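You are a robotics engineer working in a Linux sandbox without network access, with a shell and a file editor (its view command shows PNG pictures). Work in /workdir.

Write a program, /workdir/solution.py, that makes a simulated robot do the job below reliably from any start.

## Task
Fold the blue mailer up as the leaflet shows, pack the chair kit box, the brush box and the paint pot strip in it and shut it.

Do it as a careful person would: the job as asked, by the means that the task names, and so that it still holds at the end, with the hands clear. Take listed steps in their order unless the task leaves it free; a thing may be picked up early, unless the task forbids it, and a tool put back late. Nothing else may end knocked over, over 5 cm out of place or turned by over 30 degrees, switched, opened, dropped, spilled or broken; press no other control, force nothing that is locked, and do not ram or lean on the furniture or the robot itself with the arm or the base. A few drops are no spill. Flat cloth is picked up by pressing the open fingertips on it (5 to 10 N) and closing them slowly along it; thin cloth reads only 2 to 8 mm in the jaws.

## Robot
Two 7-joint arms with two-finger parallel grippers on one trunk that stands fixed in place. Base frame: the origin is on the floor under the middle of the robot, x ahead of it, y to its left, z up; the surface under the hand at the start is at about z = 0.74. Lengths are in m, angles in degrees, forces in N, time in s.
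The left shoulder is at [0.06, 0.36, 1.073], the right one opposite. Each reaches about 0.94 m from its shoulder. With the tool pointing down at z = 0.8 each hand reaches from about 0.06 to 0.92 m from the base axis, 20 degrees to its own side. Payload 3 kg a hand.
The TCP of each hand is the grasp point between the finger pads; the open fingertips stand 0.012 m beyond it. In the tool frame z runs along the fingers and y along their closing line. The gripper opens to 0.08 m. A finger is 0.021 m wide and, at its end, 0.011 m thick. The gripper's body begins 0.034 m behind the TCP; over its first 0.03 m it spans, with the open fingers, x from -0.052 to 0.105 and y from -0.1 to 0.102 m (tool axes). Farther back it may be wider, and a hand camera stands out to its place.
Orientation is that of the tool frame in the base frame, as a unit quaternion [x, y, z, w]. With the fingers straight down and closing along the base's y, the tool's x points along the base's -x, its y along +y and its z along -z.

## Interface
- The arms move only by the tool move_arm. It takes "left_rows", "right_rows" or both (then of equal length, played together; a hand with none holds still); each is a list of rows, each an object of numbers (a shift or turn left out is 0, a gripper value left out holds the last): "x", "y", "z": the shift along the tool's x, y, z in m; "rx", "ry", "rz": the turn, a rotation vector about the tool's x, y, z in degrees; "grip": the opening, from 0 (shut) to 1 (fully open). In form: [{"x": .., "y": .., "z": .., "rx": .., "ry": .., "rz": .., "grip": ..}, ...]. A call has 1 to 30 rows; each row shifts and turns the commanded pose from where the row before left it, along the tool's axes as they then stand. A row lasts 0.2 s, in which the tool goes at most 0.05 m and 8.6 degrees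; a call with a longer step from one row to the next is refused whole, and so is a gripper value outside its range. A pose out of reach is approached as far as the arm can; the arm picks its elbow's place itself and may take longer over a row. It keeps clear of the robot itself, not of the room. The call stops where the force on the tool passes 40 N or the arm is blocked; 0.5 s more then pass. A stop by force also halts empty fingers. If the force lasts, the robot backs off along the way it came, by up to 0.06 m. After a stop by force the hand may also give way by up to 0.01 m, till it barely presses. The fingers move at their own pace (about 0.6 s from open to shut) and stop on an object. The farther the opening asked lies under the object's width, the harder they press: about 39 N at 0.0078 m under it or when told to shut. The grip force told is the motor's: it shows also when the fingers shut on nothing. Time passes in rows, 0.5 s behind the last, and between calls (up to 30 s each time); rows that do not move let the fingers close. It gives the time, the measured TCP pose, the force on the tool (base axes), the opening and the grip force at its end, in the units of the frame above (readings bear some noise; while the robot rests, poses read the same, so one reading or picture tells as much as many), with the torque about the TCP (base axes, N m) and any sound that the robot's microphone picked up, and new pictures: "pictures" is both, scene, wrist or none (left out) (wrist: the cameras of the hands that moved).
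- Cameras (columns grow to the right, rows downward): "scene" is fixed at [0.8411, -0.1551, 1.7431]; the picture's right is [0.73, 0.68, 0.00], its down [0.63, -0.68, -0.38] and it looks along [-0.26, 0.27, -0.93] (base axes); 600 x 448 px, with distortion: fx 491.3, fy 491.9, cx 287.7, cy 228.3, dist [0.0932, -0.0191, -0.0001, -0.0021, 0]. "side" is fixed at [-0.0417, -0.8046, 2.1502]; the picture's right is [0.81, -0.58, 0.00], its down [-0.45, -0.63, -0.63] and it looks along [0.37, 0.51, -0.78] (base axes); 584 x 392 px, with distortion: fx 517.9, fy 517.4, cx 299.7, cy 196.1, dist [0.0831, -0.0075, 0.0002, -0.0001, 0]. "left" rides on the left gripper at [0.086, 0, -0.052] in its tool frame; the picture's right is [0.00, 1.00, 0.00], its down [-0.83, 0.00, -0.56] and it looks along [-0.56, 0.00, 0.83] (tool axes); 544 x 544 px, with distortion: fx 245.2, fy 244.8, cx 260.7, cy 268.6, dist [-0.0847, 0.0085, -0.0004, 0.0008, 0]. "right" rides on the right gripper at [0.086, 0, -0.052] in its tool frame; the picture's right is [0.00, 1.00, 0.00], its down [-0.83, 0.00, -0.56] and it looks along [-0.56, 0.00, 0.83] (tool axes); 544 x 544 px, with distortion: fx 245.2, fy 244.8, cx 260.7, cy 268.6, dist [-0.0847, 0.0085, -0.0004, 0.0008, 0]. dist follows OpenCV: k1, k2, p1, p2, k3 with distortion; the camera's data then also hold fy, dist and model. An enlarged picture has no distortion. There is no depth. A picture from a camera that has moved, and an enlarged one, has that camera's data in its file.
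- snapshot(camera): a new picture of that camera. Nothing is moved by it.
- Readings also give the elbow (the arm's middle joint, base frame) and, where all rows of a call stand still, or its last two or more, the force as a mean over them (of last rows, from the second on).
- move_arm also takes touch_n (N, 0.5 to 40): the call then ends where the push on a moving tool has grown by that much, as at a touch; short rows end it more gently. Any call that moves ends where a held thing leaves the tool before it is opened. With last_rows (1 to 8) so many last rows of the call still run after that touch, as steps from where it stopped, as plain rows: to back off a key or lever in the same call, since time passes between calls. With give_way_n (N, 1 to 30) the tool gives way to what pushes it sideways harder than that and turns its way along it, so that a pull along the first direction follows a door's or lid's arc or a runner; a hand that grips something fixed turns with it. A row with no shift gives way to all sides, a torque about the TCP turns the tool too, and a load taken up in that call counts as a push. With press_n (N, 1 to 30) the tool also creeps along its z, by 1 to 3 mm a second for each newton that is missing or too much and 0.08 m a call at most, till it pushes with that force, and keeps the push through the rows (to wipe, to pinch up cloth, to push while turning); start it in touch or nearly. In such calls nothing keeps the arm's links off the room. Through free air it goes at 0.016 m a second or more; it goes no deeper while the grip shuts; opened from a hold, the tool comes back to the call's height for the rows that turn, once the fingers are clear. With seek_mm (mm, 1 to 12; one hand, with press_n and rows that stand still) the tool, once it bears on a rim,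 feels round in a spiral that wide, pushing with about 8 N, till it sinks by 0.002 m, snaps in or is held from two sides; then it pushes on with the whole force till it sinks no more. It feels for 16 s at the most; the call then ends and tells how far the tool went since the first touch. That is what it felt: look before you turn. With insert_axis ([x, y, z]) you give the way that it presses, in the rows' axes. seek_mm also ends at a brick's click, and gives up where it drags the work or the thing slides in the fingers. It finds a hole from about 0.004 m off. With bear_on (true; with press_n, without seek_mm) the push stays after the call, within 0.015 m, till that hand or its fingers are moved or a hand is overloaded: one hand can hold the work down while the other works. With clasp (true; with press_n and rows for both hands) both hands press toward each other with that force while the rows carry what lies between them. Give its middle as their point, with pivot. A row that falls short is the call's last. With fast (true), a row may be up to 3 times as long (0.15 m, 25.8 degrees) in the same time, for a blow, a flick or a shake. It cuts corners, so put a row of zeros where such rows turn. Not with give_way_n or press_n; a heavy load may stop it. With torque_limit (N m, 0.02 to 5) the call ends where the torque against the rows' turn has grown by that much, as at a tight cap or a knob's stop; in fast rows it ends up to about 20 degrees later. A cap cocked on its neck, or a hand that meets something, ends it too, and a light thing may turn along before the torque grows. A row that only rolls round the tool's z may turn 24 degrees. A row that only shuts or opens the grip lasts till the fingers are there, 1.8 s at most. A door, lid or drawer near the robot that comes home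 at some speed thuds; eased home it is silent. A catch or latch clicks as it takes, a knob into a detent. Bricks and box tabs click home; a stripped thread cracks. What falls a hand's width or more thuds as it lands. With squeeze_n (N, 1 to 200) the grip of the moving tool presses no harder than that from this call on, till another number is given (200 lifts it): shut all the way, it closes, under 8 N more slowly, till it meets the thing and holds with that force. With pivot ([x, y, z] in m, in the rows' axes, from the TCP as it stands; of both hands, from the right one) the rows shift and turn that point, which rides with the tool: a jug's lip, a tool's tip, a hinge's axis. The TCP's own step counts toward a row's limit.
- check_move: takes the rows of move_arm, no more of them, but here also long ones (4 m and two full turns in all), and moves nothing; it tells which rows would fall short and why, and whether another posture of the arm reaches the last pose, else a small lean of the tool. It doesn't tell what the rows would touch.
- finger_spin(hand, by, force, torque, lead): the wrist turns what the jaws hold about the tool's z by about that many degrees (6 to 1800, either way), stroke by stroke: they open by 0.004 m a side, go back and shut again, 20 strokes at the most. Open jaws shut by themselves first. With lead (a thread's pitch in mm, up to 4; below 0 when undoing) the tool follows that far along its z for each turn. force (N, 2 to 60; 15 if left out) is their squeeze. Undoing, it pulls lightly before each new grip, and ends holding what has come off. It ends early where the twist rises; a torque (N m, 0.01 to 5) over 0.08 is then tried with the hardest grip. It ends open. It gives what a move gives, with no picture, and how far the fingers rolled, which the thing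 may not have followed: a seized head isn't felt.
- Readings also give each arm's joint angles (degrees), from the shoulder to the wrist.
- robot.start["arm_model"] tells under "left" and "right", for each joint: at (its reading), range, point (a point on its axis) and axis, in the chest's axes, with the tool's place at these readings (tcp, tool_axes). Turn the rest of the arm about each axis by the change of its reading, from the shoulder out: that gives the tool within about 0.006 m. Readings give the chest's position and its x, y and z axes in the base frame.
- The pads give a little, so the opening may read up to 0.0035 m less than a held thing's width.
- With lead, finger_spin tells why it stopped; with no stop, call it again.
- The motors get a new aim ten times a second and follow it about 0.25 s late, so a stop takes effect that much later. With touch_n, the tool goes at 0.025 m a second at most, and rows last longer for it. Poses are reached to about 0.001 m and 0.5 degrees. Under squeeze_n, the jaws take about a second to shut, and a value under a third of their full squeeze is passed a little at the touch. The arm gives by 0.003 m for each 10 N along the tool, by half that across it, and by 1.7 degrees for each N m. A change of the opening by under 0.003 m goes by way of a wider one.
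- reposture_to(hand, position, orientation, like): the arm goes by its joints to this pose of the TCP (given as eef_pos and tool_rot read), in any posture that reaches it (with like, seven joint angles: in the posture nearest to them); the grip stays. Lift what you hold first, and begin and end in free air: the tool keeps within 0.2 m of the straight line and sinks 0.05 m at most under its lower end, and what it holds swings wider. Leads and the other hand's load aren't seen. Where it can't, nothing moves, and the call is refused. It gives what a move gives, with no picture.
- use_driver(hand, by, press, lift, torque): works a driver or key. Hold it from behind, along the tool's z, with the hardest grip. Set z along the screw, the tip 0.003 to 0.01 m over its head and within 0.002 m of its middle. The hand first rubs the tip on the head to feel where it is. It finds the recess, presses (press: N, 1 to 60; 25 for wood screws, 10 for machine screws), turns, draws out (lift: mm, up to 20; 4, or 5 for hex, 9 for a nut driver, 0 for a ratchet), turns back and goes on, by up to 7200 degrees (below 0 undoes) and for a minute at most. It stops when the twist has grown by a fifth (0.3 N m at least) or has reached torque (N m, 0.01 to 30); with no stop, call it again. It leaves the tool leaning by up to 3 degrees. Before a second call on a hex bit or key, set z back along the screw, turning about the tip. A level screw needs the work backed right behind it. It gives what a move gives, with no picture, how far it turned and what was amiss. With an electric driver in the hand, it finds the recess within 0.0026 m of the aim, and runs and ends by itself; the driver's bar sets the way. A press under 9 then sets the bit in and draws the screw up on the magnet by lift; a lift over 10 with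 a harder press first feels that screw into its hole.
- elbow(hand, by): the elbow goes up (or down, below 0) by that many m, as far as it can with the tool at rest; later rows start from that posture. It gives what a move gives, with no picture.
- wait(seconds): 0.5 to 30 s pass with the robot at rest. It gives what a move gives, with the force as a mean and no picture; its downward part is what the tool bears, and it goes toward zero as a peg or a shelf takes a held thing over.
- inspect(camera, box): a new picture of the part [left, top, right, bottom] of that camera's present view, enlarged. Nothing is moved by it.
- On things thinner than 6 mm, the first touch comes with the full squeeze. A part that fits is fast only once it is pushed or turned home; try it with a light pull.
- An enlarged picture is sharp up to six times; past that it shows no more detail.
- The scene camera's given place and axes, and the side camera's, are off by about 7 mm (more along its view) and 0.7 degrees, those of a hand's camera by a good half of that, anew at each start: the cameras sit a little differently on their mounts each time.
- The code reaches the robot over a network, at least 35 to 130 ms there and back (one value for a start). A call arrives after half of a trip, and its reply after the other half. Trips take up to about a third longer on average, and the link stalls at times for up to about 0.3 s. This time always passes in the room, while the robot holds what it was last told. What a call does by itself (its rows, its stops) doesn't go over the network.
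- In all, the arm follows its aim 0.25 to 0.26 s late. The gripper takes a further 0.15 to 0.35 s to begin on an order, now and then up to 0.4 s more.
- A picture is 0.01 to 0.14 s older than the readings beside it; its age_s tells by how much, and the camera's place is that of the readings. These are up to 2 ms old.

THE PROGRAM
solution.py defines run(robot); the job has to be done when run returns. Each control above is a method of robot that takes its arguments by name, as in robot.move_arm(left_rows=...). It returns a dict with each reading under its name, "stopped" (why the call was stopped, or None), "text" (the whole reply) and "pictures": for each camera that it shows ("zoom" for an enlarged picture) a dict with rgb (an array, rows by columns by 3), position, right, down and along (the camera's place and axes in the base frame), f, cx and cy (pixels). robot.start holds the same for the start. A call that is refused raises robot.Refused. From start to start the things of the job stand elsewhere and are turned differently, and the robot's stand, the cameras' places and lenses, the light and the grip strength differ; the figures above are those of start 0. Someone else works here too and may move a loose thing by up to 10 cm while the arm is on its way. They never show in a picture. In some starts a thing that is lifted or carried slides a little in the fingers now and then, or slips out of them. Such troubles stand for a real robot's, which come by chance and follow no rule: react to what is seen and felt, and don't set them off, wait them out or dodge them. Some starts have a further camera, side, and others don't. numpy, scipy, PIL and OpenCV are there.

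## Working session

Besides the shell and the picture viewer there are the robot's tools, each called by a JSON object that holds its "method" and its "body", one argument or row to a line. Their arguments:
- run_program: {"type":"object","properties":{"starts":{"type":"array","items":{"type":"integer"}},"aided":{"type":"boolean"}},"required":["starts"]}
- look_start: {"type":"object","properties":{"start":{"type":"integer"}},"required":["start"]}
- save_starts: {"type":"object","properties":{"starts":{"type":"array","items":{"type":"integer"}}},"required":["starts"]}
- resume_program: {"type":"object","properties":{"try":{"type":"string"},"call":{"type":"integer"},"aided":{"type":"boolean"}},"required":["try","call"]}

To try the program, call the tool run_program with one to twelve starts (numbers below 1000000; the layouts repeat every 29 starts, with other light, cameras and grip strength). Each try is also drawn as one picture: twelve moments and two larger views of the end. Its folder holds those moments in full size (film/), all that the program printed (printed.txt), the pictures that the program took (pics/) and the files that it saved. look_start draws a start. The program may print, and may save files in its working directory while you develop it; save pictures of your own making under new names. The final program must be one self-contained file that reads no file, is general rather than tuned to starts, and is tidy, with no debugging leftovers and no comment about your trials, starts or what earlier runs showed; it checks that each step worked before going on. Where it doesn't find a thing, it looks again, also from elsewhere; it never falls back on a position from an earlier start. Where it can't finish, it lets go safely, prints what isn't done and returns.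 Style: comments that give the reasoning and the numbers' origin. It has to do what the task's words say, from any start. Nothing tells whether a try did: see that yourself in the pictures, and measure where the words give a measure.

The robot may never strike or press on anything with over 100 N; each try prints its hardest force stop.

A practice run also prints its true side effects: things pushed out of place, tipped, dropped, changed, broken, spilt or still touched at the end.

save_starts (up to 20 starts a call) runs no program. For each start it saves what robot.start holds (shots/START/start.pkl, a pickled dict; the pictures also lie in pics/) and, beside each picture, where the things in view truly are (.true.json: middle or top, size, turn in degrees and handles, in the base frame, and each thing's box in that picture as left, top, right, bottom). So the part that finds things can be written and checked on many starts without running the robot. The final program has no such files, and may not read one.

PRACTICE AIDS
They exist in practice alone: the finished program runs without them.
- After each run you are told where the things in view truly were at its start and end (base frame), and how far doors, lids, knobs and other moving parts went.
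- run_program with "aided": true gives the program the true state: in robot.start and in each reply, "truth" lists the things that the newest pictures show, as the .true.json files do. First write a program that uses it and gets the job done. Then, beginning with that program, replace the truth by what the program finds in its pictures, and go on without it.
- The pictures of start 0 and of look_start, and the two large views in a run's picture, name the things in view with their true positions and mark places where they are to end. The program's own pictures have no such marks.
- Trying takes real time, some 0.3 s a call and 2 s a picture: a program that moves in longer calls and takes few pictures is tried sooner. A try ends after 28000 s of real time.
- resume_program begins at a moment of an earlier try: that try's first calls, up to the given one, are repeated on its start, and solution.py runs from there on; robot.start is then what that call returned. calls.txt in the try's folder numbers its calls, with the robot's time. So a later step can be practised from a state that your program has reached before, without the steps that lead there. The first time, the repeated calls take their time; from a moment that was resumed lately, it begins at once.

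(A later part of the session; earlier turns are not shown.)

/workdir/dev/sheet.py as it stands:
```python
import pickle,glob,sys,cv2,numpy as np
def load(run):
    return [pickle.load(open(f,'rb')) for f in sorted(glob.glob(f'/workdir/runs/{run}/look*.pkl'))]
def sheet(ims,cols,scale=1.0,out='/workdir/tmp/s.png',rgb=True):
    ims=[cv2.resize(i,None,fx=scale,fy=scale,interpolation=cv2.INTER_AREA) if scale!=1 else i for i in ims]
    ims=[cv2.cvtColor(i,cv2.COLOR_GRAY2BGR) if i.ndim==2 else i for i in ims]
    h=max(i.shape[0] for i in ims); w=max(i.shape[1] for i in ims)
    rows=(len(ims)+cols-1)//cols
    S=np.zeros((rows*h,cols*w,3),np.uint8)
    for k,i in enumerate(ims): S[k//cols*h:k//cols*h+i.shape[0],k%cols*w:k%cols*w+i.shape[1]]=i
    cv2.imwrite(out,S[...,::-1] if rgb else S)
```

{"method": "run_program", "body": {
  "starts": [57,59,64,69,70,72,73,76],
  "aided": true
}}

```text
start 57: the program ran to its end; ended at 732 s after 380 calls; force stops 0; side effects: none; picture: runs/087_start57/film.png
truly, at the start (base frame, m): blue mailer middle [0.635, 0.223, 0.741], turned -73.0 degrees; chair kit box middle [0.584, -0.111, 0.76], turned -128.0 degrees; blue mailer inside top [0.639, 0.224, 0.743], turned -73.0 degrees; brush box middle [0.651, -0.163, 0.76], turned -128.0 degrees; paint pot strip middle [0.71, -0.209, 0.76], turned -128.0 degrees; blue mailer front wall middle [0.554, 0.197, 0.741], turned to 0.0 degrees (shut 90.0, open 0.0); blue mailer left front ear middle [0.523, 0.301, 0.741], turned to -0.0 degrees (shut 90.0, open 0.0); packing board middle [0.651, -0.163, 0.746], turned -128.0 degrees; blue mailer right front ear middle [0.587, 0.095, 0.741], turned to -0.0 degrees (shut 90.0, open 0.0); blue mailer left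 outer wall middle [0.599, 0.339, 0.741], turned to -0.0 degrees (shut 90.0, open 0.0); blue mailer right outer wall middle [0.671, 0.106, 0.741], turned to -0.0 degrees (shut 90.0, open 0.0); blue mailer left wall top middle [0.588, 0.374, 0.741], turned to -0.0 degrees (shut 90.0, open 0.0); blue mailer back wall middle [0.716, 0.248, 0.741], turned to -0.0 degrees (shut 90.0, open 0.0); blue mailer right wall top middle [0.682, 0.071, 0.741], turned to -0.0 degrees (shut 90.0, open 0.0); blue mailer left inner wall middle [0.577, 0.409, 0.741], turned to -0.0 degrees (shut 90.0, open 0.0); blue mailer left back ear middle [0.683, 0.35, 0.741], turned to 0.0 degrees (shut 90.0, open 0.0)
truly, at the end (base frame, m): blue mailer middle [0.531, 0.15, 0.741], turned -90.0 degrees; chair kit box middle [0.535, 0.15, 0.751], turned -90.0 degrees; blue mailer inside top [0.535, 0.15, 0.743], turned -90.0 degrees; brush box middle [0.535, 0.149, 0.767], turned -90.0 degrees; paint pot strip middle [0.535, 0.151, 0.783], turned -90.0 degrees; blue mailer right wall top middle [0.531, 0.065, 0.808], turned to 94.1 degrees (shut 90.0, open 0.0); blue mailer left wall top middle [0.531, 0.236, 0.808], turned to 92.6 degrees (shut 90.0, open 0.0); blue mailer right lid wing middle [0.537, 0.074, 0.783], turned to 92.5 degrees (shut 90.0, open 0.0); blue mailer left lid wing middle [0.537, 0.226, 0.783], turned to 93.7 degrees (shut 90.0, open 0.0); blue mailer right outer wall middle [0.531, 0.062, 0.775], turned to 89.6 degrees (shut 90.0, open 0.0); blue mailer right front ear middle [0.5, 0.065, 0.775], turned to 89.4 degrees (shut 90.0, open 0.0); blue mailer right inner wall middle [0.531, 0.069, 0.775], turned to 85.3 degrees (shut 90.0, open 0.0); blue mailer left outer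 wall middle [0.531, 0.239, 0.775], turned to 89.6 degrees (shut 90.0, open 0.0); blue mailer left front ear middle [0.5, 0.236, 0.775], turned to 89.4 degrees (shut 90.0, open 0.0); blue mailer lid middle [0.536, 0.15, 0.807], turned to 94.1 degrees (shut 90.0, open 0.0); blue mailer left inner wall middle [0.531, 0.232, 0.776], turned to 86.8 degrees (shut 90.0, open 0.0)
truly, parts that move: blue mailer front wall turns from 90 (shut) to 0 (open) degrees: 0 at the start, -13 to 149.9 on the way, 86.2 at the end; blue mailer left front ear turns from 90 (shut) to 0 (open) degrees: -0 at the start, -29.3 to 90.1 on the way, 89.4 at the end; blue mailer right front ear turns from 90 (shut) to 0 (open) degrees: -0 at the start, -29.3 to 90.7 on the way, 89.4 at the end; blue mailer left outer wall turns from 90 (shut) to 0 (open) degrees: -0 at the start, -0.1 to 90.4 on the way, 89.6 at the end; blue mailer right outer wall turns from 90 (shut) to 0 (open) degrees: -0 at the start, -0.2 to 90.4 on the way, 89.6 at the end; blue mailer left wall top turns from 90 (shut) to 0 (open) degrees: -0 at the start, -0 to 94 on the way, 92.6 at the end; blue mailer back wall turns from 90 (shut) to 0 (open) degrees: -0 at the start, -0 to 136.2 on the way, 87.2 at the end; blue mailer right wall top turns from 90 (shut) to 0 (open) degrees: -0 at the start, -0 to 97.1 on the way, 94.1 at the end

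start 59: the program ran to its end; ended at 733 s after 378 calls; force stops 0; side effects: none; picture: runs/087_start59/film.png
truly, at the start (base frame, m): blue mailer middle [0.521, 0.128, 0.741], turned -21.0 degrees; chair kit box middle [0.447, -0.168, 0.76], turned -99.0 degrees; blue mailer inside top [0.522, 0.131, 0.743], turned -21.0 degrees; brush box middle [0.531, -0.181, 0.76], turned -99.0 degrees; paint pot strip middle [0.605, -0.193, 0.76], turned -99.0 degrees; packing board middle [0.531, -0.181, 0.746], turned -99.0 degrees; blue mailer left back ear middle [0.45, 0.244, 0.741], turned to 0.0 degrees (shut 90.0, open 0.0); blue mailer back wall middle [0.551, 0.207, 0.741], turned to -0.0 degrees (shut 90.0, open 0.0); blue mailer left outer wall middle [0.407, 0.171, 0.741], turned to -0.0 degrees (shut 90.0, open 0.0); blue mailer left lid wing middle [0.486, 0.321, 0.741], turned to 0.0 degrees (shut 90.0, open 0.0); blue mailer left wall top middle [0.372, 0.185, 0.741], turned to -0.0 degrees (shut 90.0, open 0.0); blue mailer lid middle [0.581, 0.285, 0.741], turned to -0.0 degrees (shut 90.0, open 0.0); blue mailer left inner wall middle [0.339, 0.198, 0.741], turned to -0.0 degrees (shut 90.0, open 0.0); blue mailer left front ear middle [0.39, 0.088, 0.741], turned to -0.0 degrees (shut 90.0, open 0.0); blue mailer front wall middle [0.49, 0.049, 0.741], turned to 0.0 degrees (shut 90.0, open 0.0); blue mailer right back ear middle [0.651, 0.167, 0.741], turned to 0.0 degrees (shut 90.0, open 0.0)
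truly, at the end (base frame, m): blue mailer middle [0.537, 0.129, 0.741], turned -89.0 degrees; blue mailer inside top [0.541, 0.129, 0.743], turned -89.0 degrees; blue mailer left wall top middle [0.535, 0.214, 0.808], turned to 92.5 degrees (shut 90.0, open 0.0); blue mailer right wall top middle [0.539, 0.044, 0.808], turned to 94.2 degrees (shut 90.0, open 0.0); blue mailer right lid wing middle [0.545, 0.053, 0.783], turned to 92.7 degrees (shut 90.0, open 0.0); blue mailer left lid wing middle [0.541, 0.204, 0.783], turned to 94.5 degrees (shut 90.0, open 0.0); blue mailer left outer wall middle [0.535, 0.218, 0.775], turned to 89.6 degrees (shut 90.0, open 0.0); blue mailer right outer wall middle [0.539, 0.041, 0.775], turned to 89.6 degrees (shut 90.0, open 0.0); blue mailer left front ear middle [0.505, 0.213, 0.774], turned to 89.4 degrees (shut 90.0, open 0.0); blue mailer right front ear middle [0.51, 0.043, 0.774], turned to 89.4 degrees (shut 90.0, open 0.0); blue mailer left inner wall middle [0.535, 0.21, 0.776], turned to 86.9 degrees (shut 90.0, open 0.0); blue mailer right inner wall middle [0.539, 0.048, 0.775], turned to 85.2 degrees (shut 90.0, open 0.0); blue mailer lid middle [0.542, 0.129, 0.807], turned to 93.7 degrees (shut 90.0, open 0.0); blue mailer left back ear middle [0.565, 0.215, 0.775], turned to 89.4 degrees (shut 90.0, open 0.0); blue mailer right back ear middle [0.57, 0.045, 0.775], turned to 89.4 degrees (shut 90.0, open 0.0); blue mailer tuck flap middle [0.49, 0.128, 0.776], turned to 85.5 degrees (shut 90.0, open 0.0)
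truly, parts that move: blue mailer left back ear turns from 90 (shut) to 0 (open) degrees: 0 at the start, -1.2 to 91.8 on the way, 89.4 at the end; blue mailer back wall turns from 90 (shut) to 0 (open) degrees: -0 at the start, -0 to 135.6 on the way, 87.4 at the end; blue mailer left outer wall turns from 90 (shut) to 0 (open) degrees: -0 at the start, -0.1 to 90.4 on the way, 89.6 at the end; blue mailer left lid wing turns from 90 (shut) to 0 (open) degrees: 0 at the start, -1.5 to 172 on the way, 94.5 at the end; blue mailer left wall top turns from 90 (shut) to 0 (open) degrees: -0 at the start, -0 to 94.9 on the way, 92.5 at the end; blue mailer lid turns from 90 (shut) to 0 (open) degrees: -0 at the start, -119.2 to 93.7 on the way, 93.7 at the end; blue mailer left inner wall turns from 90 (shut) to 0 (open) degrees: -0 at the start, -0 to 113.5 on the way, 86.9 at the end; blue mailer left front ear turns from 90 (shut) to 0 (open) degrees: -0 at the start, -35.5 to 90 on the way, 89.4 at the end

start 64: the program ran to its end; ended at 717 s after 357 calls; force stops 0; side effects: none; picture: runs/087_start64/film.png
truly, at the start (base frame, m): blue mailer middle [0.583, 0.299, 0.741], turned -120.0 degrees; chair kit box middle [0.639, -0.038, 0.76], turned 86.0 degrees; blue mailer inside top [0.587, 0.297, 0.743], turned -120.0 degrees; brush box middle [0.554, -0.032, 0.76], turned 86.0 degrees; paint pot strip middle [0.479, -0.026, 0.76], turned 86.0 degrees; blue mailer front wall middle [0.51, 0.342, 0.741], turned to 0.0 degrees (shut 90.0, open 0.0); packing board middle [0.554, -0.032, 0.746], turned 86.0 degrees; blue mailer right front ear middle [0.457, 0.248, 0.741], turned to -0.0 degrees (shut 90.0, open 0.0); blue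 mailer left front ear middle [0.566, 0.434, 0.741], turned to -0.0 degrees (shut 90.0, open 0.0); blue mailer right outer wall middle [0.522, 0.194, 0.741], turned to -0.0 degrees (shut 90.0, open 0.0); blue mailer right wall top middle [0.503, 0.162, 0.741], turned to -0.0 degrees (shut 90.0, open 0.0); blue mailer left outer wall middle [0.645, 0.404, 0.741], turned to -0.0 degrees (shut 90.0, open 0.0); blue mailer back wall middle [0.657, 0.256, 0.741], turned to -0.0 degrees (shut 90.0, open 0.0); blue mailer right inner wall middle [0.485, 0.131, 0.741], turned to -0.0 degrees (shut 90.0, open 0.0); blue mailer right back ear middle [0.601, 0.164, 0.741], turned to 0.0 degrees (shut 90.0, open 0.0); blue mailer left wall top middle [0.664, 0.436, 0.741], turned to -0.0 degrees (shut 90.0, open 0.0)
truly, at the end (base frame, m): blue mailer middle [0.511, 0.232, 0.741], turned -90.0 degrees; chair kit box middle [0.515, 0.231, 0.751], turned 91.0 degrees; blue mailer inside top [0.515, 0.232, 0.743], turned -90.0 degrees; brush box middle [0.514, 0.23, 0.767], turned 90.0 degrees; paint pot strip middle [0.513, 0.231, 0.783], turned 90.0 degrees; blue mailer right wall top middle [0.512, 0.146, 0.808], turned to 93.9 degrees (shut 90.0, open 0.0); blue mailer left wall top middle [0.51, 0.317, 0.808], turned to 92.6 degrees (shut 90.0, open 0.0); blue mailer right lid wing middle [0.519, 0.156, 0.783], turned to 93.0 degrees (shut 90.0, open 0.0); blue mailer left lid wing middle [0.518, 0.307, 0.783], turned to 93.8 degrees (shut 90.0, open 0.0); blue mailer right outer wall middle [0.512, 0.143, 0.775], turned to 89.6 degrees (shut 90.0, open 0.0); blue mailer right front ear middle [0.481, 0.146, 0.775], turned to 89.4 degrees (shut 90.0, open 0.0); blue mailer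 left outer wall middle [0.51, 0.32, 0.775], turned to 89.6 degrees (shut 90.0, open 0.0); blue mailer left front ear middle [0.479, 0.316, 0.775], turned to 89.4 degrees (shut 90.0, open 0.0); blue mailer right inner wall middle [0.512, 0.15, 0.775], turned to 85.5 degrees (shut 90.0, open 0.0); blue mailer left inner wall middle [0.51, 0.313, 0.776], turned to 86.8 degrees (shut 90.0, open 0.0); blue mailer lid middle [0.518, 0.232, 0.807], turned to 95.4 degrees (shut 90.0, open 0.0)
truly, parts that move: blue mailer front wall turns from 90 (shut) to 0 (open) degrees: 0 at the start, -15 to 152.2 on the way, 86.2 at the end; blue mailer right front ear turns from 90 (shut) to 0 (open) degrees: -0 at the start, -37.8 to 90.6 on the way, 89.4 at the end; blue mailer left front ear turns from 90 (shut) to 0 (open) degrees: -0 at the start, -37.8 to 90 on the way, 89.4 at the end; blue mailer right outer wall turns from 90 (shut) to 0 (open) degrees: -0 at the start, -0 to 90.4 on the way, 89.6 at the end; blue mailer right wall top turns from 90 (shut) to 0 (open) degrees: -0 at the start, -0 to 98.7 on the way, 93.9 at the end; blue mailer left outer wall turns from 90 (shut) to 0 (open) degrees: -0 at the start, -0.2 to 90.4 on the way, 89.6 at the end; blue mailer back wall turns from 90 (shut) to 0 (open) degrees: -0 at the start, -0 to 136.9 on the way, 85.6 at the end; blue mailer right inner wall turns from 90 (shut) to 0 (open) degrees: -0 at the start, -0 to 111.8 on the way, 85.5 at the end

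start 69: the program ran to its end; ended at 920 s after 477 calls; force stops 0; side effects: none; picture: runs/087_start69/film.png
truly, at the start (base frame, m): blue mailer middle [0.726, 0.341, 0.741], turned 142.0 degrees; chair kit box middle [0.662, -0.065, 0.76], turned -171.0 degrees; blue mailer inside top [0.723, 0.338, 0.743], turned 142.0 degrees; brush box middle [0.675, -0.149, 0.76], turned -171.0 degrees; paint pot strip middle [0.687, -0.223, 0.76], turned -171.0 degrees; blue mailer right lid wing middle [0.542, 0.271, 0.741], turned to 0.0 degrees (shut 90.0, open 0.0); blue mailer right back ear middle [0.589, 0.341, 0.741], turned to 0.0 degrees (shut 90.0, open 0.0); packing board middle [0.675, -0.149, 0.746], turned -171.0 degrees; blue mailer right inner wall middle [0.572, 0.461, 0.741], turned to -0.0 degrees (shut 90.0, open 0.0); blue mailer right wall top middle [0.6, 0.439, 0.741], turned to -0.0 degrees (shut 90.0, open 0.0); blue mailer lid middle [0.622, 0.208, 0.741], turned to -0.0 degrees (shut 90.0, open 0.0); blue mailer tuck flap middle [0.573, 0.145, 0.741], turned to -0.0 degrees (shut 90.0, open 0.0); blue mailer right outer wall middle [0.629, 0.416, 0.741], turned to -0.0 degrees (shut 90.0, open 0.0); blue mailer back wall middle [0.673, 0.274, 0.741], turned to -0.0 degrees (shut 90.0, open 0.0); blue mailer right front ear middle [0.692, 0.473, 0.741], turned to -0.0 degrees (shut 90.0, open 0.0); blue mailer left lid wing middle [0.703, 0.146, 0.741], turned to 0.0 degrees (shut 90.0, open 0.0)
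truly, at the end (base frame, m): blue mailer middle [0.558, 0.165, 0.741], turned -89.0 degrees; chair kit box middle [0.561, 0.165, 0.751], turned -89.0 degrees; blue mailer inside top [0.562, 0.165, 0.743], turned -89.0 degrees; brush box middle [0.561, 0.165, 0.767], turned -89.0 degrees; paint pot strip middle [0.561, 0.165, 0.783], turned -89.0 degrees; blue mailer left wall top middle [0.556, 0.25, 0.808], turned to 92.4 degrees (shut 90.0, open 0.0); blue mailer right wall top middle [0.559, 0.08, 0.808], turned to 94.2 degrees (shut 90.0, open 0.0); blue mailer left lid wing middle [0.564, 0.241, 0.783], turned to 93.7 degrees (shut 90.0, open 0.0); blue mailer right lid wing middle [0.567, 0.089, 0.783], turned to 92.6 degrees (shut 90.0, open 0.0); blue mailer left outer wall middle [0.556, 0.254, 0.775], turned to 89.6 degrees (shut 90.0, open 0.0); blue mailer left front ear middle [0.526, 0.25, 0.775], turned to 89.4 degrees (shut 90.0, open 0.0); blue mailer right outer wall middle [0.559, 0.076, 0.775], turned to 89.6 degrees (shut 90.0, open 0.0); blue mailer right front ear middle [0.529, 0.079, 0.775], turned to 89.4 degrees (shut 90.0, open 0.0); blue mailer left inner wall middle [0.556, 0.246, 0.776], turned to 87.0 degrees (shut 90.0, open 0.0); blue mailer right inner wall middle [0.559, 0.084, 0.775], turned to 85.2 degrees (shut 90.0, open 0.0); blue mailer lid middle [0.565, 0.165, 0.807], turned to 95.7 degrees (shut 90.0, open 0.0)
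truly, parts that move: blue mailer right lid wing turns from 90 (shut) to 0 (open) degrees: 0 at the start, 0 to 172 on the way, 92.6 at the end; blue mailer right back ear turns from 90 (shut) to 0 (open) degrees: 0 at the start, -1.8 to 91 on the way, 89.4 at the end; blue mailer right inner wall turns from 90 (shut) to 0 (open) degrees: -0 at the start, -0 to 109.5 on the way, 85.2 at the end; blue mailer right wall top turns from 90 (shut) to 0 (open) degrees: -0 at the start, -0.1 to 97.7 on the way, 94.2 at the end; blue mailer lid turns from 90 (shut) to 0 (open) degrees: -0 at the start, -119.4 to 95.7 on the way, 95.7 at the end; blue mailer tuck flap turns from 90 (shut) to 0 (open) degrees: -0 at the start, -14.5 to 109.5 on the way, 83.2 at the end; blue mailer right outer wall turns from 90 (shut) to 0 (open) degrees: -0 at the start, -0.1 to 90.4 on the way, 89.6 at the end; blue mailer back wall turns from 90 (shut) to 0 (open) degrees: -0 at the start, -0 to 137.2 on the way, 85.2 at the end

start 70: the program ran to its end; ended at 322 s after 190 calls; force stops 0; side effects: none; picture: runs/087_start70/film.png
truly, at the start (base frame, m): blue mailer middle [0.711, 0.182, 0.741], turned 57.0 degrees; chair kit box middle [0.711, -0.38, 0.76], turned -4.0 degrees; blue mailer inside top [0.707, 0.185, 0.743], turned 57.0 degrees; brush box middle [0.716, -0.295, 0.76], turned -4.0 degrees; paint pot strip middle [0.721, -0.221, 0.76], turned -4.0 degrees; blue mailer left lid wing middle [0.515, 0.189, 0.741], turned to 0.0 degrees (shut 90.0, open 0.0); blue mailer left back ear middle [0.582, 0.138, 0.741], turned to 0.0 degrees (shut 90.0, open 0.0); blue mailer left outer wall middle [0.644, 0.08, 0.741], turned to -0.0 degrees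 (shut 90.0, open 0.0); blue mailer left wall top middle [0.624, 0.049, 0.741], turned to -0.0 degrees (shut 90.0, open 0.0); blue mailer lid middle [0.57, 0.274, 0.741], turned to -0.0 degrees (shut 90.0, open 0.0); blue mailer back wall middle [0.639, 0.229, 0.741], turned to -0.0 degrees (shut 90.0, open 0.0); blue mailer left inner wall middle [0.605, 0.019, 0.741], turned to -0.0 degrees (shut 90.0, open 0.0); blue mailer tuck flap middle [0.503, 0.318, 0.741], turned to -0.0 degrees (shut 90.0, open 0.0); packing board middle [0.716, -0.295, 0.746], turned -4.0 degrees; blue mailer left front ear middle [0.722, 0.047, 0.741], turned to -0.0 degrees (shut 90.0, open 0.0); blue mailer right lid wing middle [0.625, 0.359, 0.741], turned to 0.0 degrees (shut 90.0, open 0.0)
truly, at the end (base frame, m): blue mailer middle [0.588, 0.128, 0.742], turned -90.0 degrees; chair kit box middle [0.711, -0.38, 0.76], turned -4.0 degrees; blue mailer inside top [0.592, 0.128, 0.743], turned -90.0 degrees; brush box middle [0.716, -0.295, 0.76], turned -4.0 degrees; paint pot strip middle [0.721, -0.221, 0.76], turned -4.0 degrees; blue mailer right front ear middle [0.505, 0.021, 0.749], turned to 0.1 degrees (shut 90.0, open 0.0); blue mailer left front ear middle [0.506, 0.236, 0.749], turned to -0.1 degrees (shut 90.0, open 0.0); blue mailer right outer wall middle [0.587, 0.006, 0.742], turned to -0.0 degrees (shut 90.0, open 0.0); blue mailer left outer wall middle [0.589, 0.25, 0.742], turned to 0.1 degrees (shut 90.0, open 0.0); blue mailer right wall top middle [0.587, -0.031, 0.742], turned to 0.1 degrees (shut 90.0, open 0.0); blue mailer left wall top middle [0.589, 0.287, 0.742], turned to 0.2 degrees (shut 90.0, open 0.0); blue mailer right back ear middle [0.668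, 0.019, 0.754], turned to 0.2 degrees (shut 90.0, open 0.0); blue mailer right inner wall middle [0.587, -0.067, 0.742], turned to -0.0 degrees (shut 90.0, open 0.0); blue mailer front wall middle [0.505, 0.128, 0.75], turned to 14.2 degrees (shut 90.0, open 0.0); blue mailer left back ear middle [0.67, 0.235, 0.754], turned to 0.1 degrees (shut 90.0, open 0.0); blue mailer left inner wall middle [0.59, 0.322, 0.742], turned to -0.0 degrees (shut 90.0, open 0.0)
truly, parts that move: blue mailer left lid wing turns from 90 (shut) to 0 (open) degrees: 0 at the start, 0 to 1.1 on the way, 1 at the end; blue mailer left back ear turns from 90 (shut) to 0 (open) degrees: 0 at the start, 0 to 0.1 on the way, 0.1 at the end; blue mailer left outer wall turns from 90 (shut) to 0 (open) degrees: -0 at the start, -0 to 0.3 on the way, 0.1 at the end; blue mailer left wall top turns from 90 (shut) to 0 (open) degrees: -0 at the start, -0 to 0.2 on the way, 0.2 at the end; blue mailer lid turns from 90 (shut) to 0 (open) degrees: -0 at the start, -0.1 to 3.2 on the way, -0 at the end; blue mailer back wall turns from 90 (shut) to 0 (open) degrees: -0 at the start, -0 to 65.8 on the way, 23.3 at the end; blue mailer left inner wall turns from 90 (shut) to 0 (open) degrees: -0 at the start, -0 to -0 on the way, -0 at the end; blue mailer tuck flap turns from 90 (shut) to 0 (open) degrees: -0 at the start, -0 to 1.3 on the way, 1.2 at the end

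start 72: the program ran to its end; ended at 844 s after 415 calls; force stops 0; side effects: none; picture: runs/087_start72/film.png
truly, at the start (base frame, m): blue mailer middle [0.608, 0.362, 0.741], turned -113.0 degrees; chair kit box middle [0.665, -0.183, 0.76], turned -16.0 degrees; blue mailer inside top [0.612, 0.361, 0.743], turned -113.0 degrees; brush box middle [0.688, -0.101, 0.76], turned -16.0 degrees; paint pot strip middle [0.709, -0.029, 0.76], turned -16.0 degrees; blue mailer right front ear middle [0.488, 0.297, 0.741], turned to -0.0 degrees (shut 90.0, open 0.0); blue mailer front wall middle [0.53, 0.396, 0.741], turned to 0.0 degrees (shut 90.0, open 0.0); blue mailer right outer wall middle [0.559, 0.25, 0.741], turned to -0.0 degrees (shut 90.0, open 0.0); blue mailer right wall top middle [0.545, 0.217, 0.741], turned to -0.0 degrees (shut 90.0, open 0.0); blue mailer right inner wall middle [0.53, 0.184, 0.741], turned to -0.0 degrees (shut 90.0, open 0.0); packing board middle [0.688, -0.101, 0.746], turned -16.0 degrees; blue mailer right back ear middle [0.642, 0.23, 0.741], turned to 0.0 degrees (shut 90.0, open 0.0); blue mailer left front ear middle [0.574, 0.494, 0.741], turned to -0.0 degrees (shut 90.0, open 0.0); blue mailer back wall middle [0.686, 0.328, 0.741], turned to -0.0 degrees (shut 90.0, open 0.0); blue mailer left outer wall middle [0.657, 0.474, 0.741], turned to -0.0 degrees (shut 90.0, open 0.0); blue mailer right lid wing middle [0.722, 0.202, 0.741], turned to 0.0 degrees (shut 90.0, open 0.0)
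truly, at the end (base frame, m): blue mailer middle [0.538, 0.219, 0.741], turned -90.0 degrees; chair kit box middle [0.542, 0.22, 0.751], turned 90.0 degrees; blue mailer inside top [0.542, 0.219, 0.743], turned -90.0 degrees; brush box middle [0.54, 0.217, 0.767], turned 91.0 degrees; paint pot strip middle [0.541, 0.219, 0.783], turned 90.0 degrees; blue mailer right wall top middle [0.538, 0.134, 0.808], turned to 94.3 degrees (shut 90.0, open 0.0); blue mailer left wall top middle [0.538, 0.304, 0.809], turned to 90.3 degrees (shut 90.0, open 0.0); blue mailer right lid wing middle [0.545, 0.143, 0.783], turned to 93.0 degrees (shut 90.0, open 0.0); blue mailer left lid wing middle [0.545, 0.294, 0.783], turned to 94.4 degrees (shut 90.0, open 0.0); blue mailer right outer wall middle [0.538, 0.13, 0.775], turned to 89.6 degrees (shut 90.0, open 0.0); blue mailer right front ear middle [0.507, 0.134, 0.775], turned to 89.4 degrees (shut 90.0, open 0.0); blue mailer right inner wall middle [0.538, 0.137, 0.775], turned to 85.1 degrees (shut 90.0, open 0.0); blue mailer left outer wall middle [0.538, 0.307, 0.775], turned to 89.5 degrees (shut 90.0, open 0.0); blue mailer left front ear middle [0.507, 0.304, 0.775], turned to 89.4 degrees (shut 90.0, open 0.0); blue mailer lid middle [0.544, 0.219, 0.807], turned to 94.8 degrees (shut 90.0, open 0.0); blue mailer left inner wall middle [0.538, 0.3, 0.776], turned to 89.0 degrees (shut 90.0, open 0.0)
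truly, parts that move: blue mailer right front ear turns from 90 (shut) to 0 (open) degrees: -0 at the start, -26.7 to 92.5 on the way, 89.4 at the end; blue mailer front wall turns from 90 (shut) to 0 (open) degrees: 0 at the start, -14.1 to 148.9 on the way, 85.6 at the end; blue mailer right outer wall turns from 90 (shut) to 0 (open) degrees: -0 at the start, -0 to 90.4 on the way, 89.6 at the end; blue mailer right wall top turns from 90 (shut) to 0 (open) degrees: -0 at the start, -0 to 94.4 on the way, 94.3 at the end; blue mailer right inner wall turns from 90 (shut) to 0 (open) degrees: -0 at the start, -0 to 103.1 on the way, 85.1 at the end; blue mailer right back ear turns from 90 (shut) to 0 (open) degrees: 0 at the start, -1.4 to 90.7 on the way, 89.4 at the end; blue mailer left front ear turns from 90 (shut) to 0 (open) degrees: -0 at the start, -26.7 to 90.3 on the way, 89.4 at the end; blue mailer back wall turns from 90 (shut) to 0 (open) degrees: -0 at the start, -0 to 136.2 on the way, 86.4 at the end

start 73: the program ran to its end; ended at 307 s after 198 calls; force stops 0; side effects: none; picture: runs/087_start73/film.png
truly, at the start (base frame, m): blue mailer middle [0.586, 0.059, 0.741], turned -72.0 degrees; chair kit box middle [0.637, -0.252, 0.76], turned -133.0 degrees; blue mailer inside top [0.59, 0.06, 0.743], turned -72.0 degrees; brush box middle [0.699, -0.31, 0.76], turned -133.0 degrees; paint pot strip middle [0.754, -0.361, 0.76], turned -133.0 degrees; blue mailer left back ear middle [0.632, 0.187, 0.741], turned to 0.0 degrees (shut 90.0, open 0.0); blue mailer left outer wall middle [0.548, 0.175, 0.741], turned to -0.0 degrees (shut 90.0, open 0.0); blue mailer left wall top middle [0.536, 0.21, 0.741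], turned to -0.0 degrees (shut 90.0, open 0.0); blue mailer left lid wing middle [0.714, 0.208, 0.741], turned to 0.0 degrees (shut 90.0, open 0.0); blue mailer left inner wall middle [0.525, 0.244, 0.741], turned to -0.0 degrees (shut 90.0, open 0.0); blue mailer back wall middle [0.667, 0.085, 0.741], turned to -0.0 degrees (shut 90.0, open 0.0); blue mailer lid middle [0.746, 0.111, 0.741], turned to -0.0 degrees (shut 90.0, open 0.0); blue mailer left front ear middle [0.473, 0.135, 0.741], turned to -0.0 degrees (shut 90.0, open 0.0); packing board middle [0.699, -0.31, 0.746], turned -133.0 degrees; blue mailer front wall middle [0.506, 0.032, 0.741], turned to 0.0 degrees (shut 90.0, open 0.0); blue mailer tuck flap middle [0.822, 0.136, 0.741], turned to -0.0 degrees (shut 90.0, open 0.0)
truly, at the end (base frame, m): blue mailer middle [0.581, 0.123, 0.741], turned -90.0 degrees; chair kit box middle [0.637, -0.252, 0.76], turned -133.0 degrees; blue mailer inside top [0.585, 0.123, 0.743], turned -90.0 degrees; brush box middle [0.699, -0.31, 0.76], turned -133.0 degrees; paint pot strip middle [0.754, -0.361, 0.76], turned -133.0 degrees; blue mailer left lid wing middle [0.738, 0.225, 0.79], turned to 1.1 degrees (shut 90.0, open 0.0); blue mailer left back ear middle [0.661, 0.231, 0.755], turned to 0.1 degrees (shut 90.0, open 0.0); blue mailer right front ear middle [0.499, 0.016, 0.749], turned to 0.0 degrees (shut 90.0, open 0.0); blue mailer front wall middle [0.497, 0.123, 0.749], turned to 13.9 degrees (shut 90.0, open 0.0); blue mailer left outer wall middle [0.581, 0.245, 0.742], turned to 0.0 degrees (shut 90.0, open 0.0); blue mailer left wall top middle [0.581, 0.282, 0.742], turned to -0.0 degrees (shut 90.0, open 0.0); blue mailer left inner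 wall middle [0.581, 0.318, 0.742], turned to -0.0 degrees (shut 90.0, open 0.0); blue mailer right outer wall middle [0.581, 0.001, 0.742], turned to 0.0 degrees (shut 90.0, open 0.0); blue mailer left front ear middle [0.498, 0.231, 0.749], turned to 0.1 degrees (shut 90.0, open 0.0); blue mailer lid middle [0.739, 0.124, 0.79], turned to 0.0 degrees (shut 90.0, open 0.0); blue mailer right wall top middle [0.581, -0.036, 0.742], turned to 0.2 degrees (shut 90.0, open 0.0)
truly, parts that move: blue mailer left back ear turns from 90 (shut) to 0 (open) degrees: 0 at the start, 0 to 0.1 on the way, 0.1 at the end; blue mailer left outer wall turns from 90 (shut) to 0 (open) degrees: -0 at the start, -0 to -0 on the way, 0 at the end; blue mailer left wall top turns from 90 (shut) to 0 (open) degrees: -0 at the start, -0 to -0 on the way, -0 at the end; blue mailer left lid wing turns from 90 (shut) to 0 (open) degrees: 0 at the start, 0 to 1.1 on the way, 1.1 at the end; blue mailer left inner wall turns from 90 (shut) to 0 (open) degrees: -0 at the start, -0 to -0 on the way, -0 at the end; blue mailer back wall turns from 90 (shut) to 0 (open) degrees: -0 at the start, -0 to 66 on the way, 24.6 at the end; blue mailer lid turns from 90 (shut) to 0 (open) degrees: -0 at the start, -0.1 to 3.2 on the way, 0 at the end; blue mailer left front ear turns from 90 (shut) to 0 (open) degrees: -0 at the start, -0 to 0.1 on the way, 0.1 at the end

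start 76: the program ran to its end; ended at 736 s after 374 calls; force stops 0; side effects: none; picture: runs/087_start76/film.png
truly, at the start (base frame, m): blue mailer middle [0.619, 0.184, 0.741], turned -20.0 degrees; chair kit box middle [0.764, -0.122, 0.76], turned 92.0 degrees; blue mailer inside top [0.62, 0.188, 0.743], turned -20.0 degrees; brush box middle [0.679, -0.125, 0.76], turned 92.0 degrees; paint pot strip middle [0.604, -0.128, 0.76], turned 92.0 degrees; blue mailer left back ear middle [0.546, 0.299, 0.741], turned to 0.0 degrees (shut 90.0, open 0.0); blue mailer left outer wall middle [0.504, 0.226, 0.741], turned to -0.0 degrees (shut 90.0, open 0.0); blue mailer left wall top middle [0.469, 0.238, 0.741], turned to -0.0 degrees (shut 90.0, open 0.0); blue mailer left lid wing middle [0.58, 0.376, 0.741], turned to 0.0 degrees (shut 90.0, open 0.0); blue mailer back wall middle [0.648, 0.264, 0.741], turned to -0.0 degrees (shut 90.0, open 0.0); blue mailer left inner wall middle [0.435, 0.25, 0.741], turned to -0.0 degrees (shut 90.0, open 0.0); blue mailer lid middle [0.676, 0.342, 0.741], turned to -0.0 degrees (shut 90.0, open 0.0); blue mailer left front ear middle [0.489, 0.142, 0.741], turned to -0.0 degrees (shut 90.0, open 0.0); blue mailer front wall middle [0.59, 0.104, 0.741], turned to 0.0 degrees (shut 90.0, open 0.0); blue mailer tuck flap middle [0.703, 0.417, 0.741], turned to -0.0 degrees (shut 90.0, open 0.0); blue mailer right back ear middle [0.748, 0.226, 0.741], turned to 0.0 degrees (shut 90.0, open 0.0)
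truly, at the end (base frame, m): blue mailer middle [0.532, 0.136, 0.741], turned -90.0 degrees; chair kit box middle [0.534, 0.136, 0.751], turned 90.0 degrees; blue mailer inside top [0.536, 0.136, 0.743], turned -90.0 degrees; brush box middle [0.534, 0.137, 0.767], turned 90.0 degrees; paint pot strip middle [0.535, 0.137, 0.783], turned 89.0 degrees; blue mailer right wall top middle [0.532, 0.051, 0.808], turned to 94.1 degrees (shut 90.0, open 0.0); blue mailer left wall top middle [0.531, 0.221, 0.808], turned to 92.4 degrees (shut 90.0, open 0.0); blue mailer right lid wing middle [0.54, 0.06, 0.783], turned to 92.7 degrees (shut 90.0, open 0.0); blue mailer left lid wing middle [0.54, 0.211, 0.783], turned to 94.6 degrees (shut 90.0, open 0.0); blue mailer right outer wall middle [0.532, 0.048, 0.775], turned to 89.6 degrees (shut 90.0, open 0.0); blue mailer left outer wall middle [0.531, 0.225, 0.775], turned to 89.6 degrees (shut 90.0, open 0.0); blue mailer right inner wall middle [0.532, 0.055, 0.775], turned to 85.3 degrees (shut 90.0, open 0.0); blue mailer right front ear middle [0.502, 0.051, 0.774], turned to 89.4 degrees (shut 90.0, open 0.0); blue mailer left inner wall middle [0.531, 0.217, 0.776], turned to 87.0 degrees (shut 90.0, open 0.0); blue mailer left front ear middle [0.502, 0.221, 0.774], turned to 89.4 degrees (shut 90.0, open 0.0); blue mailer lid middle [0.539, 0.136, 0.808], turned to 95.7 degrees (shut 90.0, open 0.0)
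truly, parts that move: blue mailer left back ear turns from 90 (shut) to 0 (open) degrees: 0 at the start, 0 to 91.1 on the way, 89.4 at the end; blue mailer left outer wall turns from 90 (shut) to 0 (open) degrees: -0 at the start, -0.1 to 90.4 on the way, 89.6 at the end; blue mailer left wall top turns from 90 (shut) to 0 (open) degrees: -0 at the start, -0 to 94.3 on the way, 92.4 at the end; blue mailer left lid wing turns from 90 (shut) to 0 (open) degrees: 0 at the start, -11 to 172 on the way, 94.6 at the end; blue mailer back wall turns from 90 (shut) to 0 (open) degrees: -0 at the start, -0 to 133.5 on the way, 85 at the end; blue mailer left inner wall turns from 90 (shut) to 0 (open) degrees: -0 at the start, -0 to 102.3 on the way, 87 at the end; blue mailer lid turns from 90 (shut) to 0 (open) degrees: -0 at the start, -118.7 to 95.7 on the way, 95.7 at the end; blue mailer left front ear turns from 90 (shut) to 0 (open) degrees: -0 at the start, -32.2 to 90.1 on the way, 89.4 at the end
```

```bash
cd /workdir; dev/sm 087 "^END" 150
```

```text
== 087_start57
  !! FIT 2s 513 191 -89.1 err [-0.   0.1 -0.1] FW=120(85) BW=59 L=-46 TF=44
END LFE=89 LIW=87 LLW=94 LOW=90 LWT=93 L=94 RFE=89 RIW=85 RLW=92 ROW=90 RWT=94 | 531 150 -90.0
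== 087_start59
END LBE=89 LFE=89 LIW=87 LLW=94 LOW=90 LWT=92 L=94 RBE=89 RFE=89 RIW=85 RLW=93 ROW=90 RWT=94 TF=86 | 537 129 -89.0
== 087_start64
END LFE=89 LIW=87 LLW=94 LOW=90 LWT=93 L=95 RFE=89 RIW=86 RLW=93 ROW=90 RWT=94 | 511 232 -90.0
== 087_start69
  !! FIT 1s 568 144 -90.3 err [0.5 3.8 0.7] FW=90(90) BW=83(84) L=-67 TF=45 RLW=92
END LFE=89 LIW=87 LLW=94 LOW=90 LWT=92 L=96 RFE=89 RIW=85 RLW=93 ROW=90 RWT=94 | 558 165 -89.0
== 087_start70
  !! SAID Trying to raise the front and back walls: on purpose.
  !! FIT 22s 580 129 -88.7 err [-5.5 -0.6  0.3] FW=57(14) L=-1 
  !! blank not still
  !! blank not still
  !! blank not still
  !! blank not still
  !! blank not still
  !! blank not still
  !! blank not still
  !! blank not still
  !! blank not still
  !! blank not still
  !! blank not still
  !! blank not still
  !! SAID Stopped, as the blank does not come to the edge.  Not done: raising the front and back walls; setting them upright; the right ears and side 
END FW=14 | 588 128 -90.0
== 087_start72
  !! FIT 1s 548 131 -89.6 err [1.4 3.9 0.4] FW=90(90) BW=82(84) L=-66 TF=47 RLW=92
END LFE=89 LIW=89 LLW=94 LOW=90 LWT=90 L=95 RFE=89 RIW=85 RLW=93 ROW=90 RWT=94 | 538 219 -90.0
== 087_start73
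  !! SAID Trying to raise the front and back walls: on purpose.
  !! FIT 21s 577 124 -89.0 err [-6.5 -0.4  0. ] FW=58(14) L=-1 
  !! blank not still
  !! blank not still
  !! blank not still
  !! blank not still
  !! blank not still
  !! blank not still
  !! blank not still
  !! blank not still
  !! blank not still
  !! blank not still
  !! blank not still
  !! blank not still
  !! SAID Stopped, as the blank does not come to the edge.  Not done: raising the front and back walls; setting them upright; the right ears and side 
END FW=14 | 581 123 -90.0
== 087_start76
  !! FIT 1s 547 126 -89.6 err [ 0.9 -3.6 -0.6] FW=90(90) BW=83(84) L=-64 TF=45 LLW=94
END LFE=89 LIW=87 LLW=95 LOW=90 LWT=92 L=96 RFE=89 RIW=85 RLW=93 ROW=90 RWT=94 | 532 136 -90.0
```

```bash
cd /workdir; grep -E "LOOK|FIT" runs/087_start70/log.txt | sed -n 6,16p | cut -c1-160; for d in runs/087_*; do grep -A12 "overfold_front R" $d/log.txt | grep -E "LOOK|FIT" | tail -2 | cut -c1-140; done; cat dev/vt.py | cut -c1-260
```

```text
LOOK 6 blank_still_at:  | 604 96 11.0
LOOK 7 look_round:  | 583 52 -68.0
LOOK 8 blank_still_at:  | 583 52 -68.0
LOOK 9 look_round:  | 530 129 -89.0
LOOK 10 fit_box: FW=14 | 586 130 -89.0 tilt 26
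  !! FIT 22s 580 129 -88.7 err [-5.5 -0.6  0.3] FW=57(14) BW=0 L=-1 TF=1
LOOK 11 blank_still_at: FW=14 | 585 129 -89.0 tilt 16
LOOK 12 look_round: FW=14 | 588 129 -89.0 tilt 25
LOOK 13 blank_still_at: FW=14 | 587 129 -89.0 tilt 21
LOOK 14 look_round: FW=14 | 588 129 -89.0 tilt 25
LOOK 15 blank_still_at: FW=14 | 590 128 -90.0 tilt 22
LOOK 10 fit_box: FW=85 LFE=-11 RFE=-11 | 513 191 -89.0
  !! FIT 2s 513 191 -89.1 err [-0.   0.1 -0.1] FW=120(85) BW=59 L=-46 TF=44
LOOK 10 fit_box: FW=86 LFE=-14 RFE=-14 | 523 160 -83.0
FIT 2s 523 160 -83.2 err [-0.3  0.5 -0.2] FW=86(86) BW=60 L=-46 TF=43
LOOK 8 fit_box: FW=87 LFE=-16 RFE=-16 | 499 305 -91.0
FIT 2s 498 305 -91.4 err [-0.5 -0.2 -0.4] FW=86(87) BW=61 L=-50 TF=45
LOOK 12 fit_box: FW=86 LFE=-15 RFE=-15 | 572 226 -91.0
FIT 2s 572 227 -91.2 err [-0.1  1.  -0.2] FW=86(86) BW=60 L=-47 TF=45
LOOK 8 fit_box: FW=84 LFE=-10 RFE=-10 | 541 135 -89.0
FIT 2s 541 136 -88.6 err [-0.   1.   0.4] FW=93(84) BW=60 L=-46 TF=45
LOOK 10 fit_box: FW=86 LFE=-12 RFE=-12 | 544 203 -88.0
FIT 2s 544 202 -87.6 err [-0.2 -0.5  0.4] FW=85(86) BW=59 L=-43 TF=44
import sys,time,types; sys.path.insert(0,'/workdir/dev')
from sheet import *
for f in 'a_base b_card c_vision c_eyes d_plan e_job'.split(): exec(compile(open(f'/workdir/dev/src/{f}.py').read(),f,'exec'))
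np.set_printoptions(precision=1, suppress=True, linewidth=200)
import json
def fake(l):
    a=Arms.__new__(Arms); a.frame=ROOM
    if 'reading' in l: a.reading=l['reading']
    else:
        a.reading={}
        for k,(p,R,g) in l['hands'].items():
            n=NAME[k]; a.reading.update({n+'_eef_pos':p/1000,n+'_tool_rot':Rotation.from_matrix(R).as_quat(),n+'_finger_gap':g/1000,n+'_elbow':(0.2,-k*0.3,1.38)})
    return a
def views(l,mounts):
    a=fake(l); return [View(p,s,mounts,arm_balls(a,s,True)+arm_balls(a,-s,False)) for s,p in l['pics'].items()]
def true_frame(T):
    m=T['blue mailer']; A=[];B=[]
    return np.array([m['centre'][0]*1000,m['centre'][1]*1000,m['yaw']])
def true_flat(T):
    # frame of the flat blank from the middles of its panels
    C={'':(0,0),' front wall':(0,-84.25),' back wall':(0,85.05),' lid':(0,168.35),' left outer wall':(-121.75,0),' right outer wall':(121.75,0),' left wall top':(-158.75,0),' right wall top':(158.75,0)}
    A=np.array([c for n,c in C.items() if 'blue mailer'+n in T]); B=np.array([T['blue mailer'+n]['centre'][:2] for n in C if 'blue mailer'+n in T])*1000
    a=(A-A.mean(0))@[1,1j]; b=(B-B.mean(0))@[1,1j]; y=np.angle((b*a.conj()).sum()); o=B.mean(0)@[1,1j]-A.mean(0)@[1,1j]*np.exp(1j*y)
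    return np.array([o.real,o.imag,np.degrees(y)])
def draw(card,v,state,crop=True,zoom=1):
    im=(v.rgb*190*(0.5+0.5*v.seen[...,None])).clip(0,255).astype(np.uint8); im=cv2.resize(im,None,fx=zoom,fy=zoom,interpolation=cv2.INTER_CUBIC)
    w,l,px,way=card.edges(v,state); t,ok=find_edges(v,px,way,2)
    for p,o in zip(px,ok): cv2.circle(im,tuple(((p+0.5)*zoom-0.5).round().astype(int).tolist()),1,(0,255,0) if o else (255,0,0),-1)
    return im[60*zoom:520*zoom,110*zoom:570*zoom].copy() if crop else im
exec(sys.stdin.read())
```

```bash
cd /workdir; dev/final | grep -v unused; mkdir -p dev/v/088; cp dev/src/*.py solution.py dev/v/088/
```

```text
 1824 11806 95729 /workdir/solution.py
```

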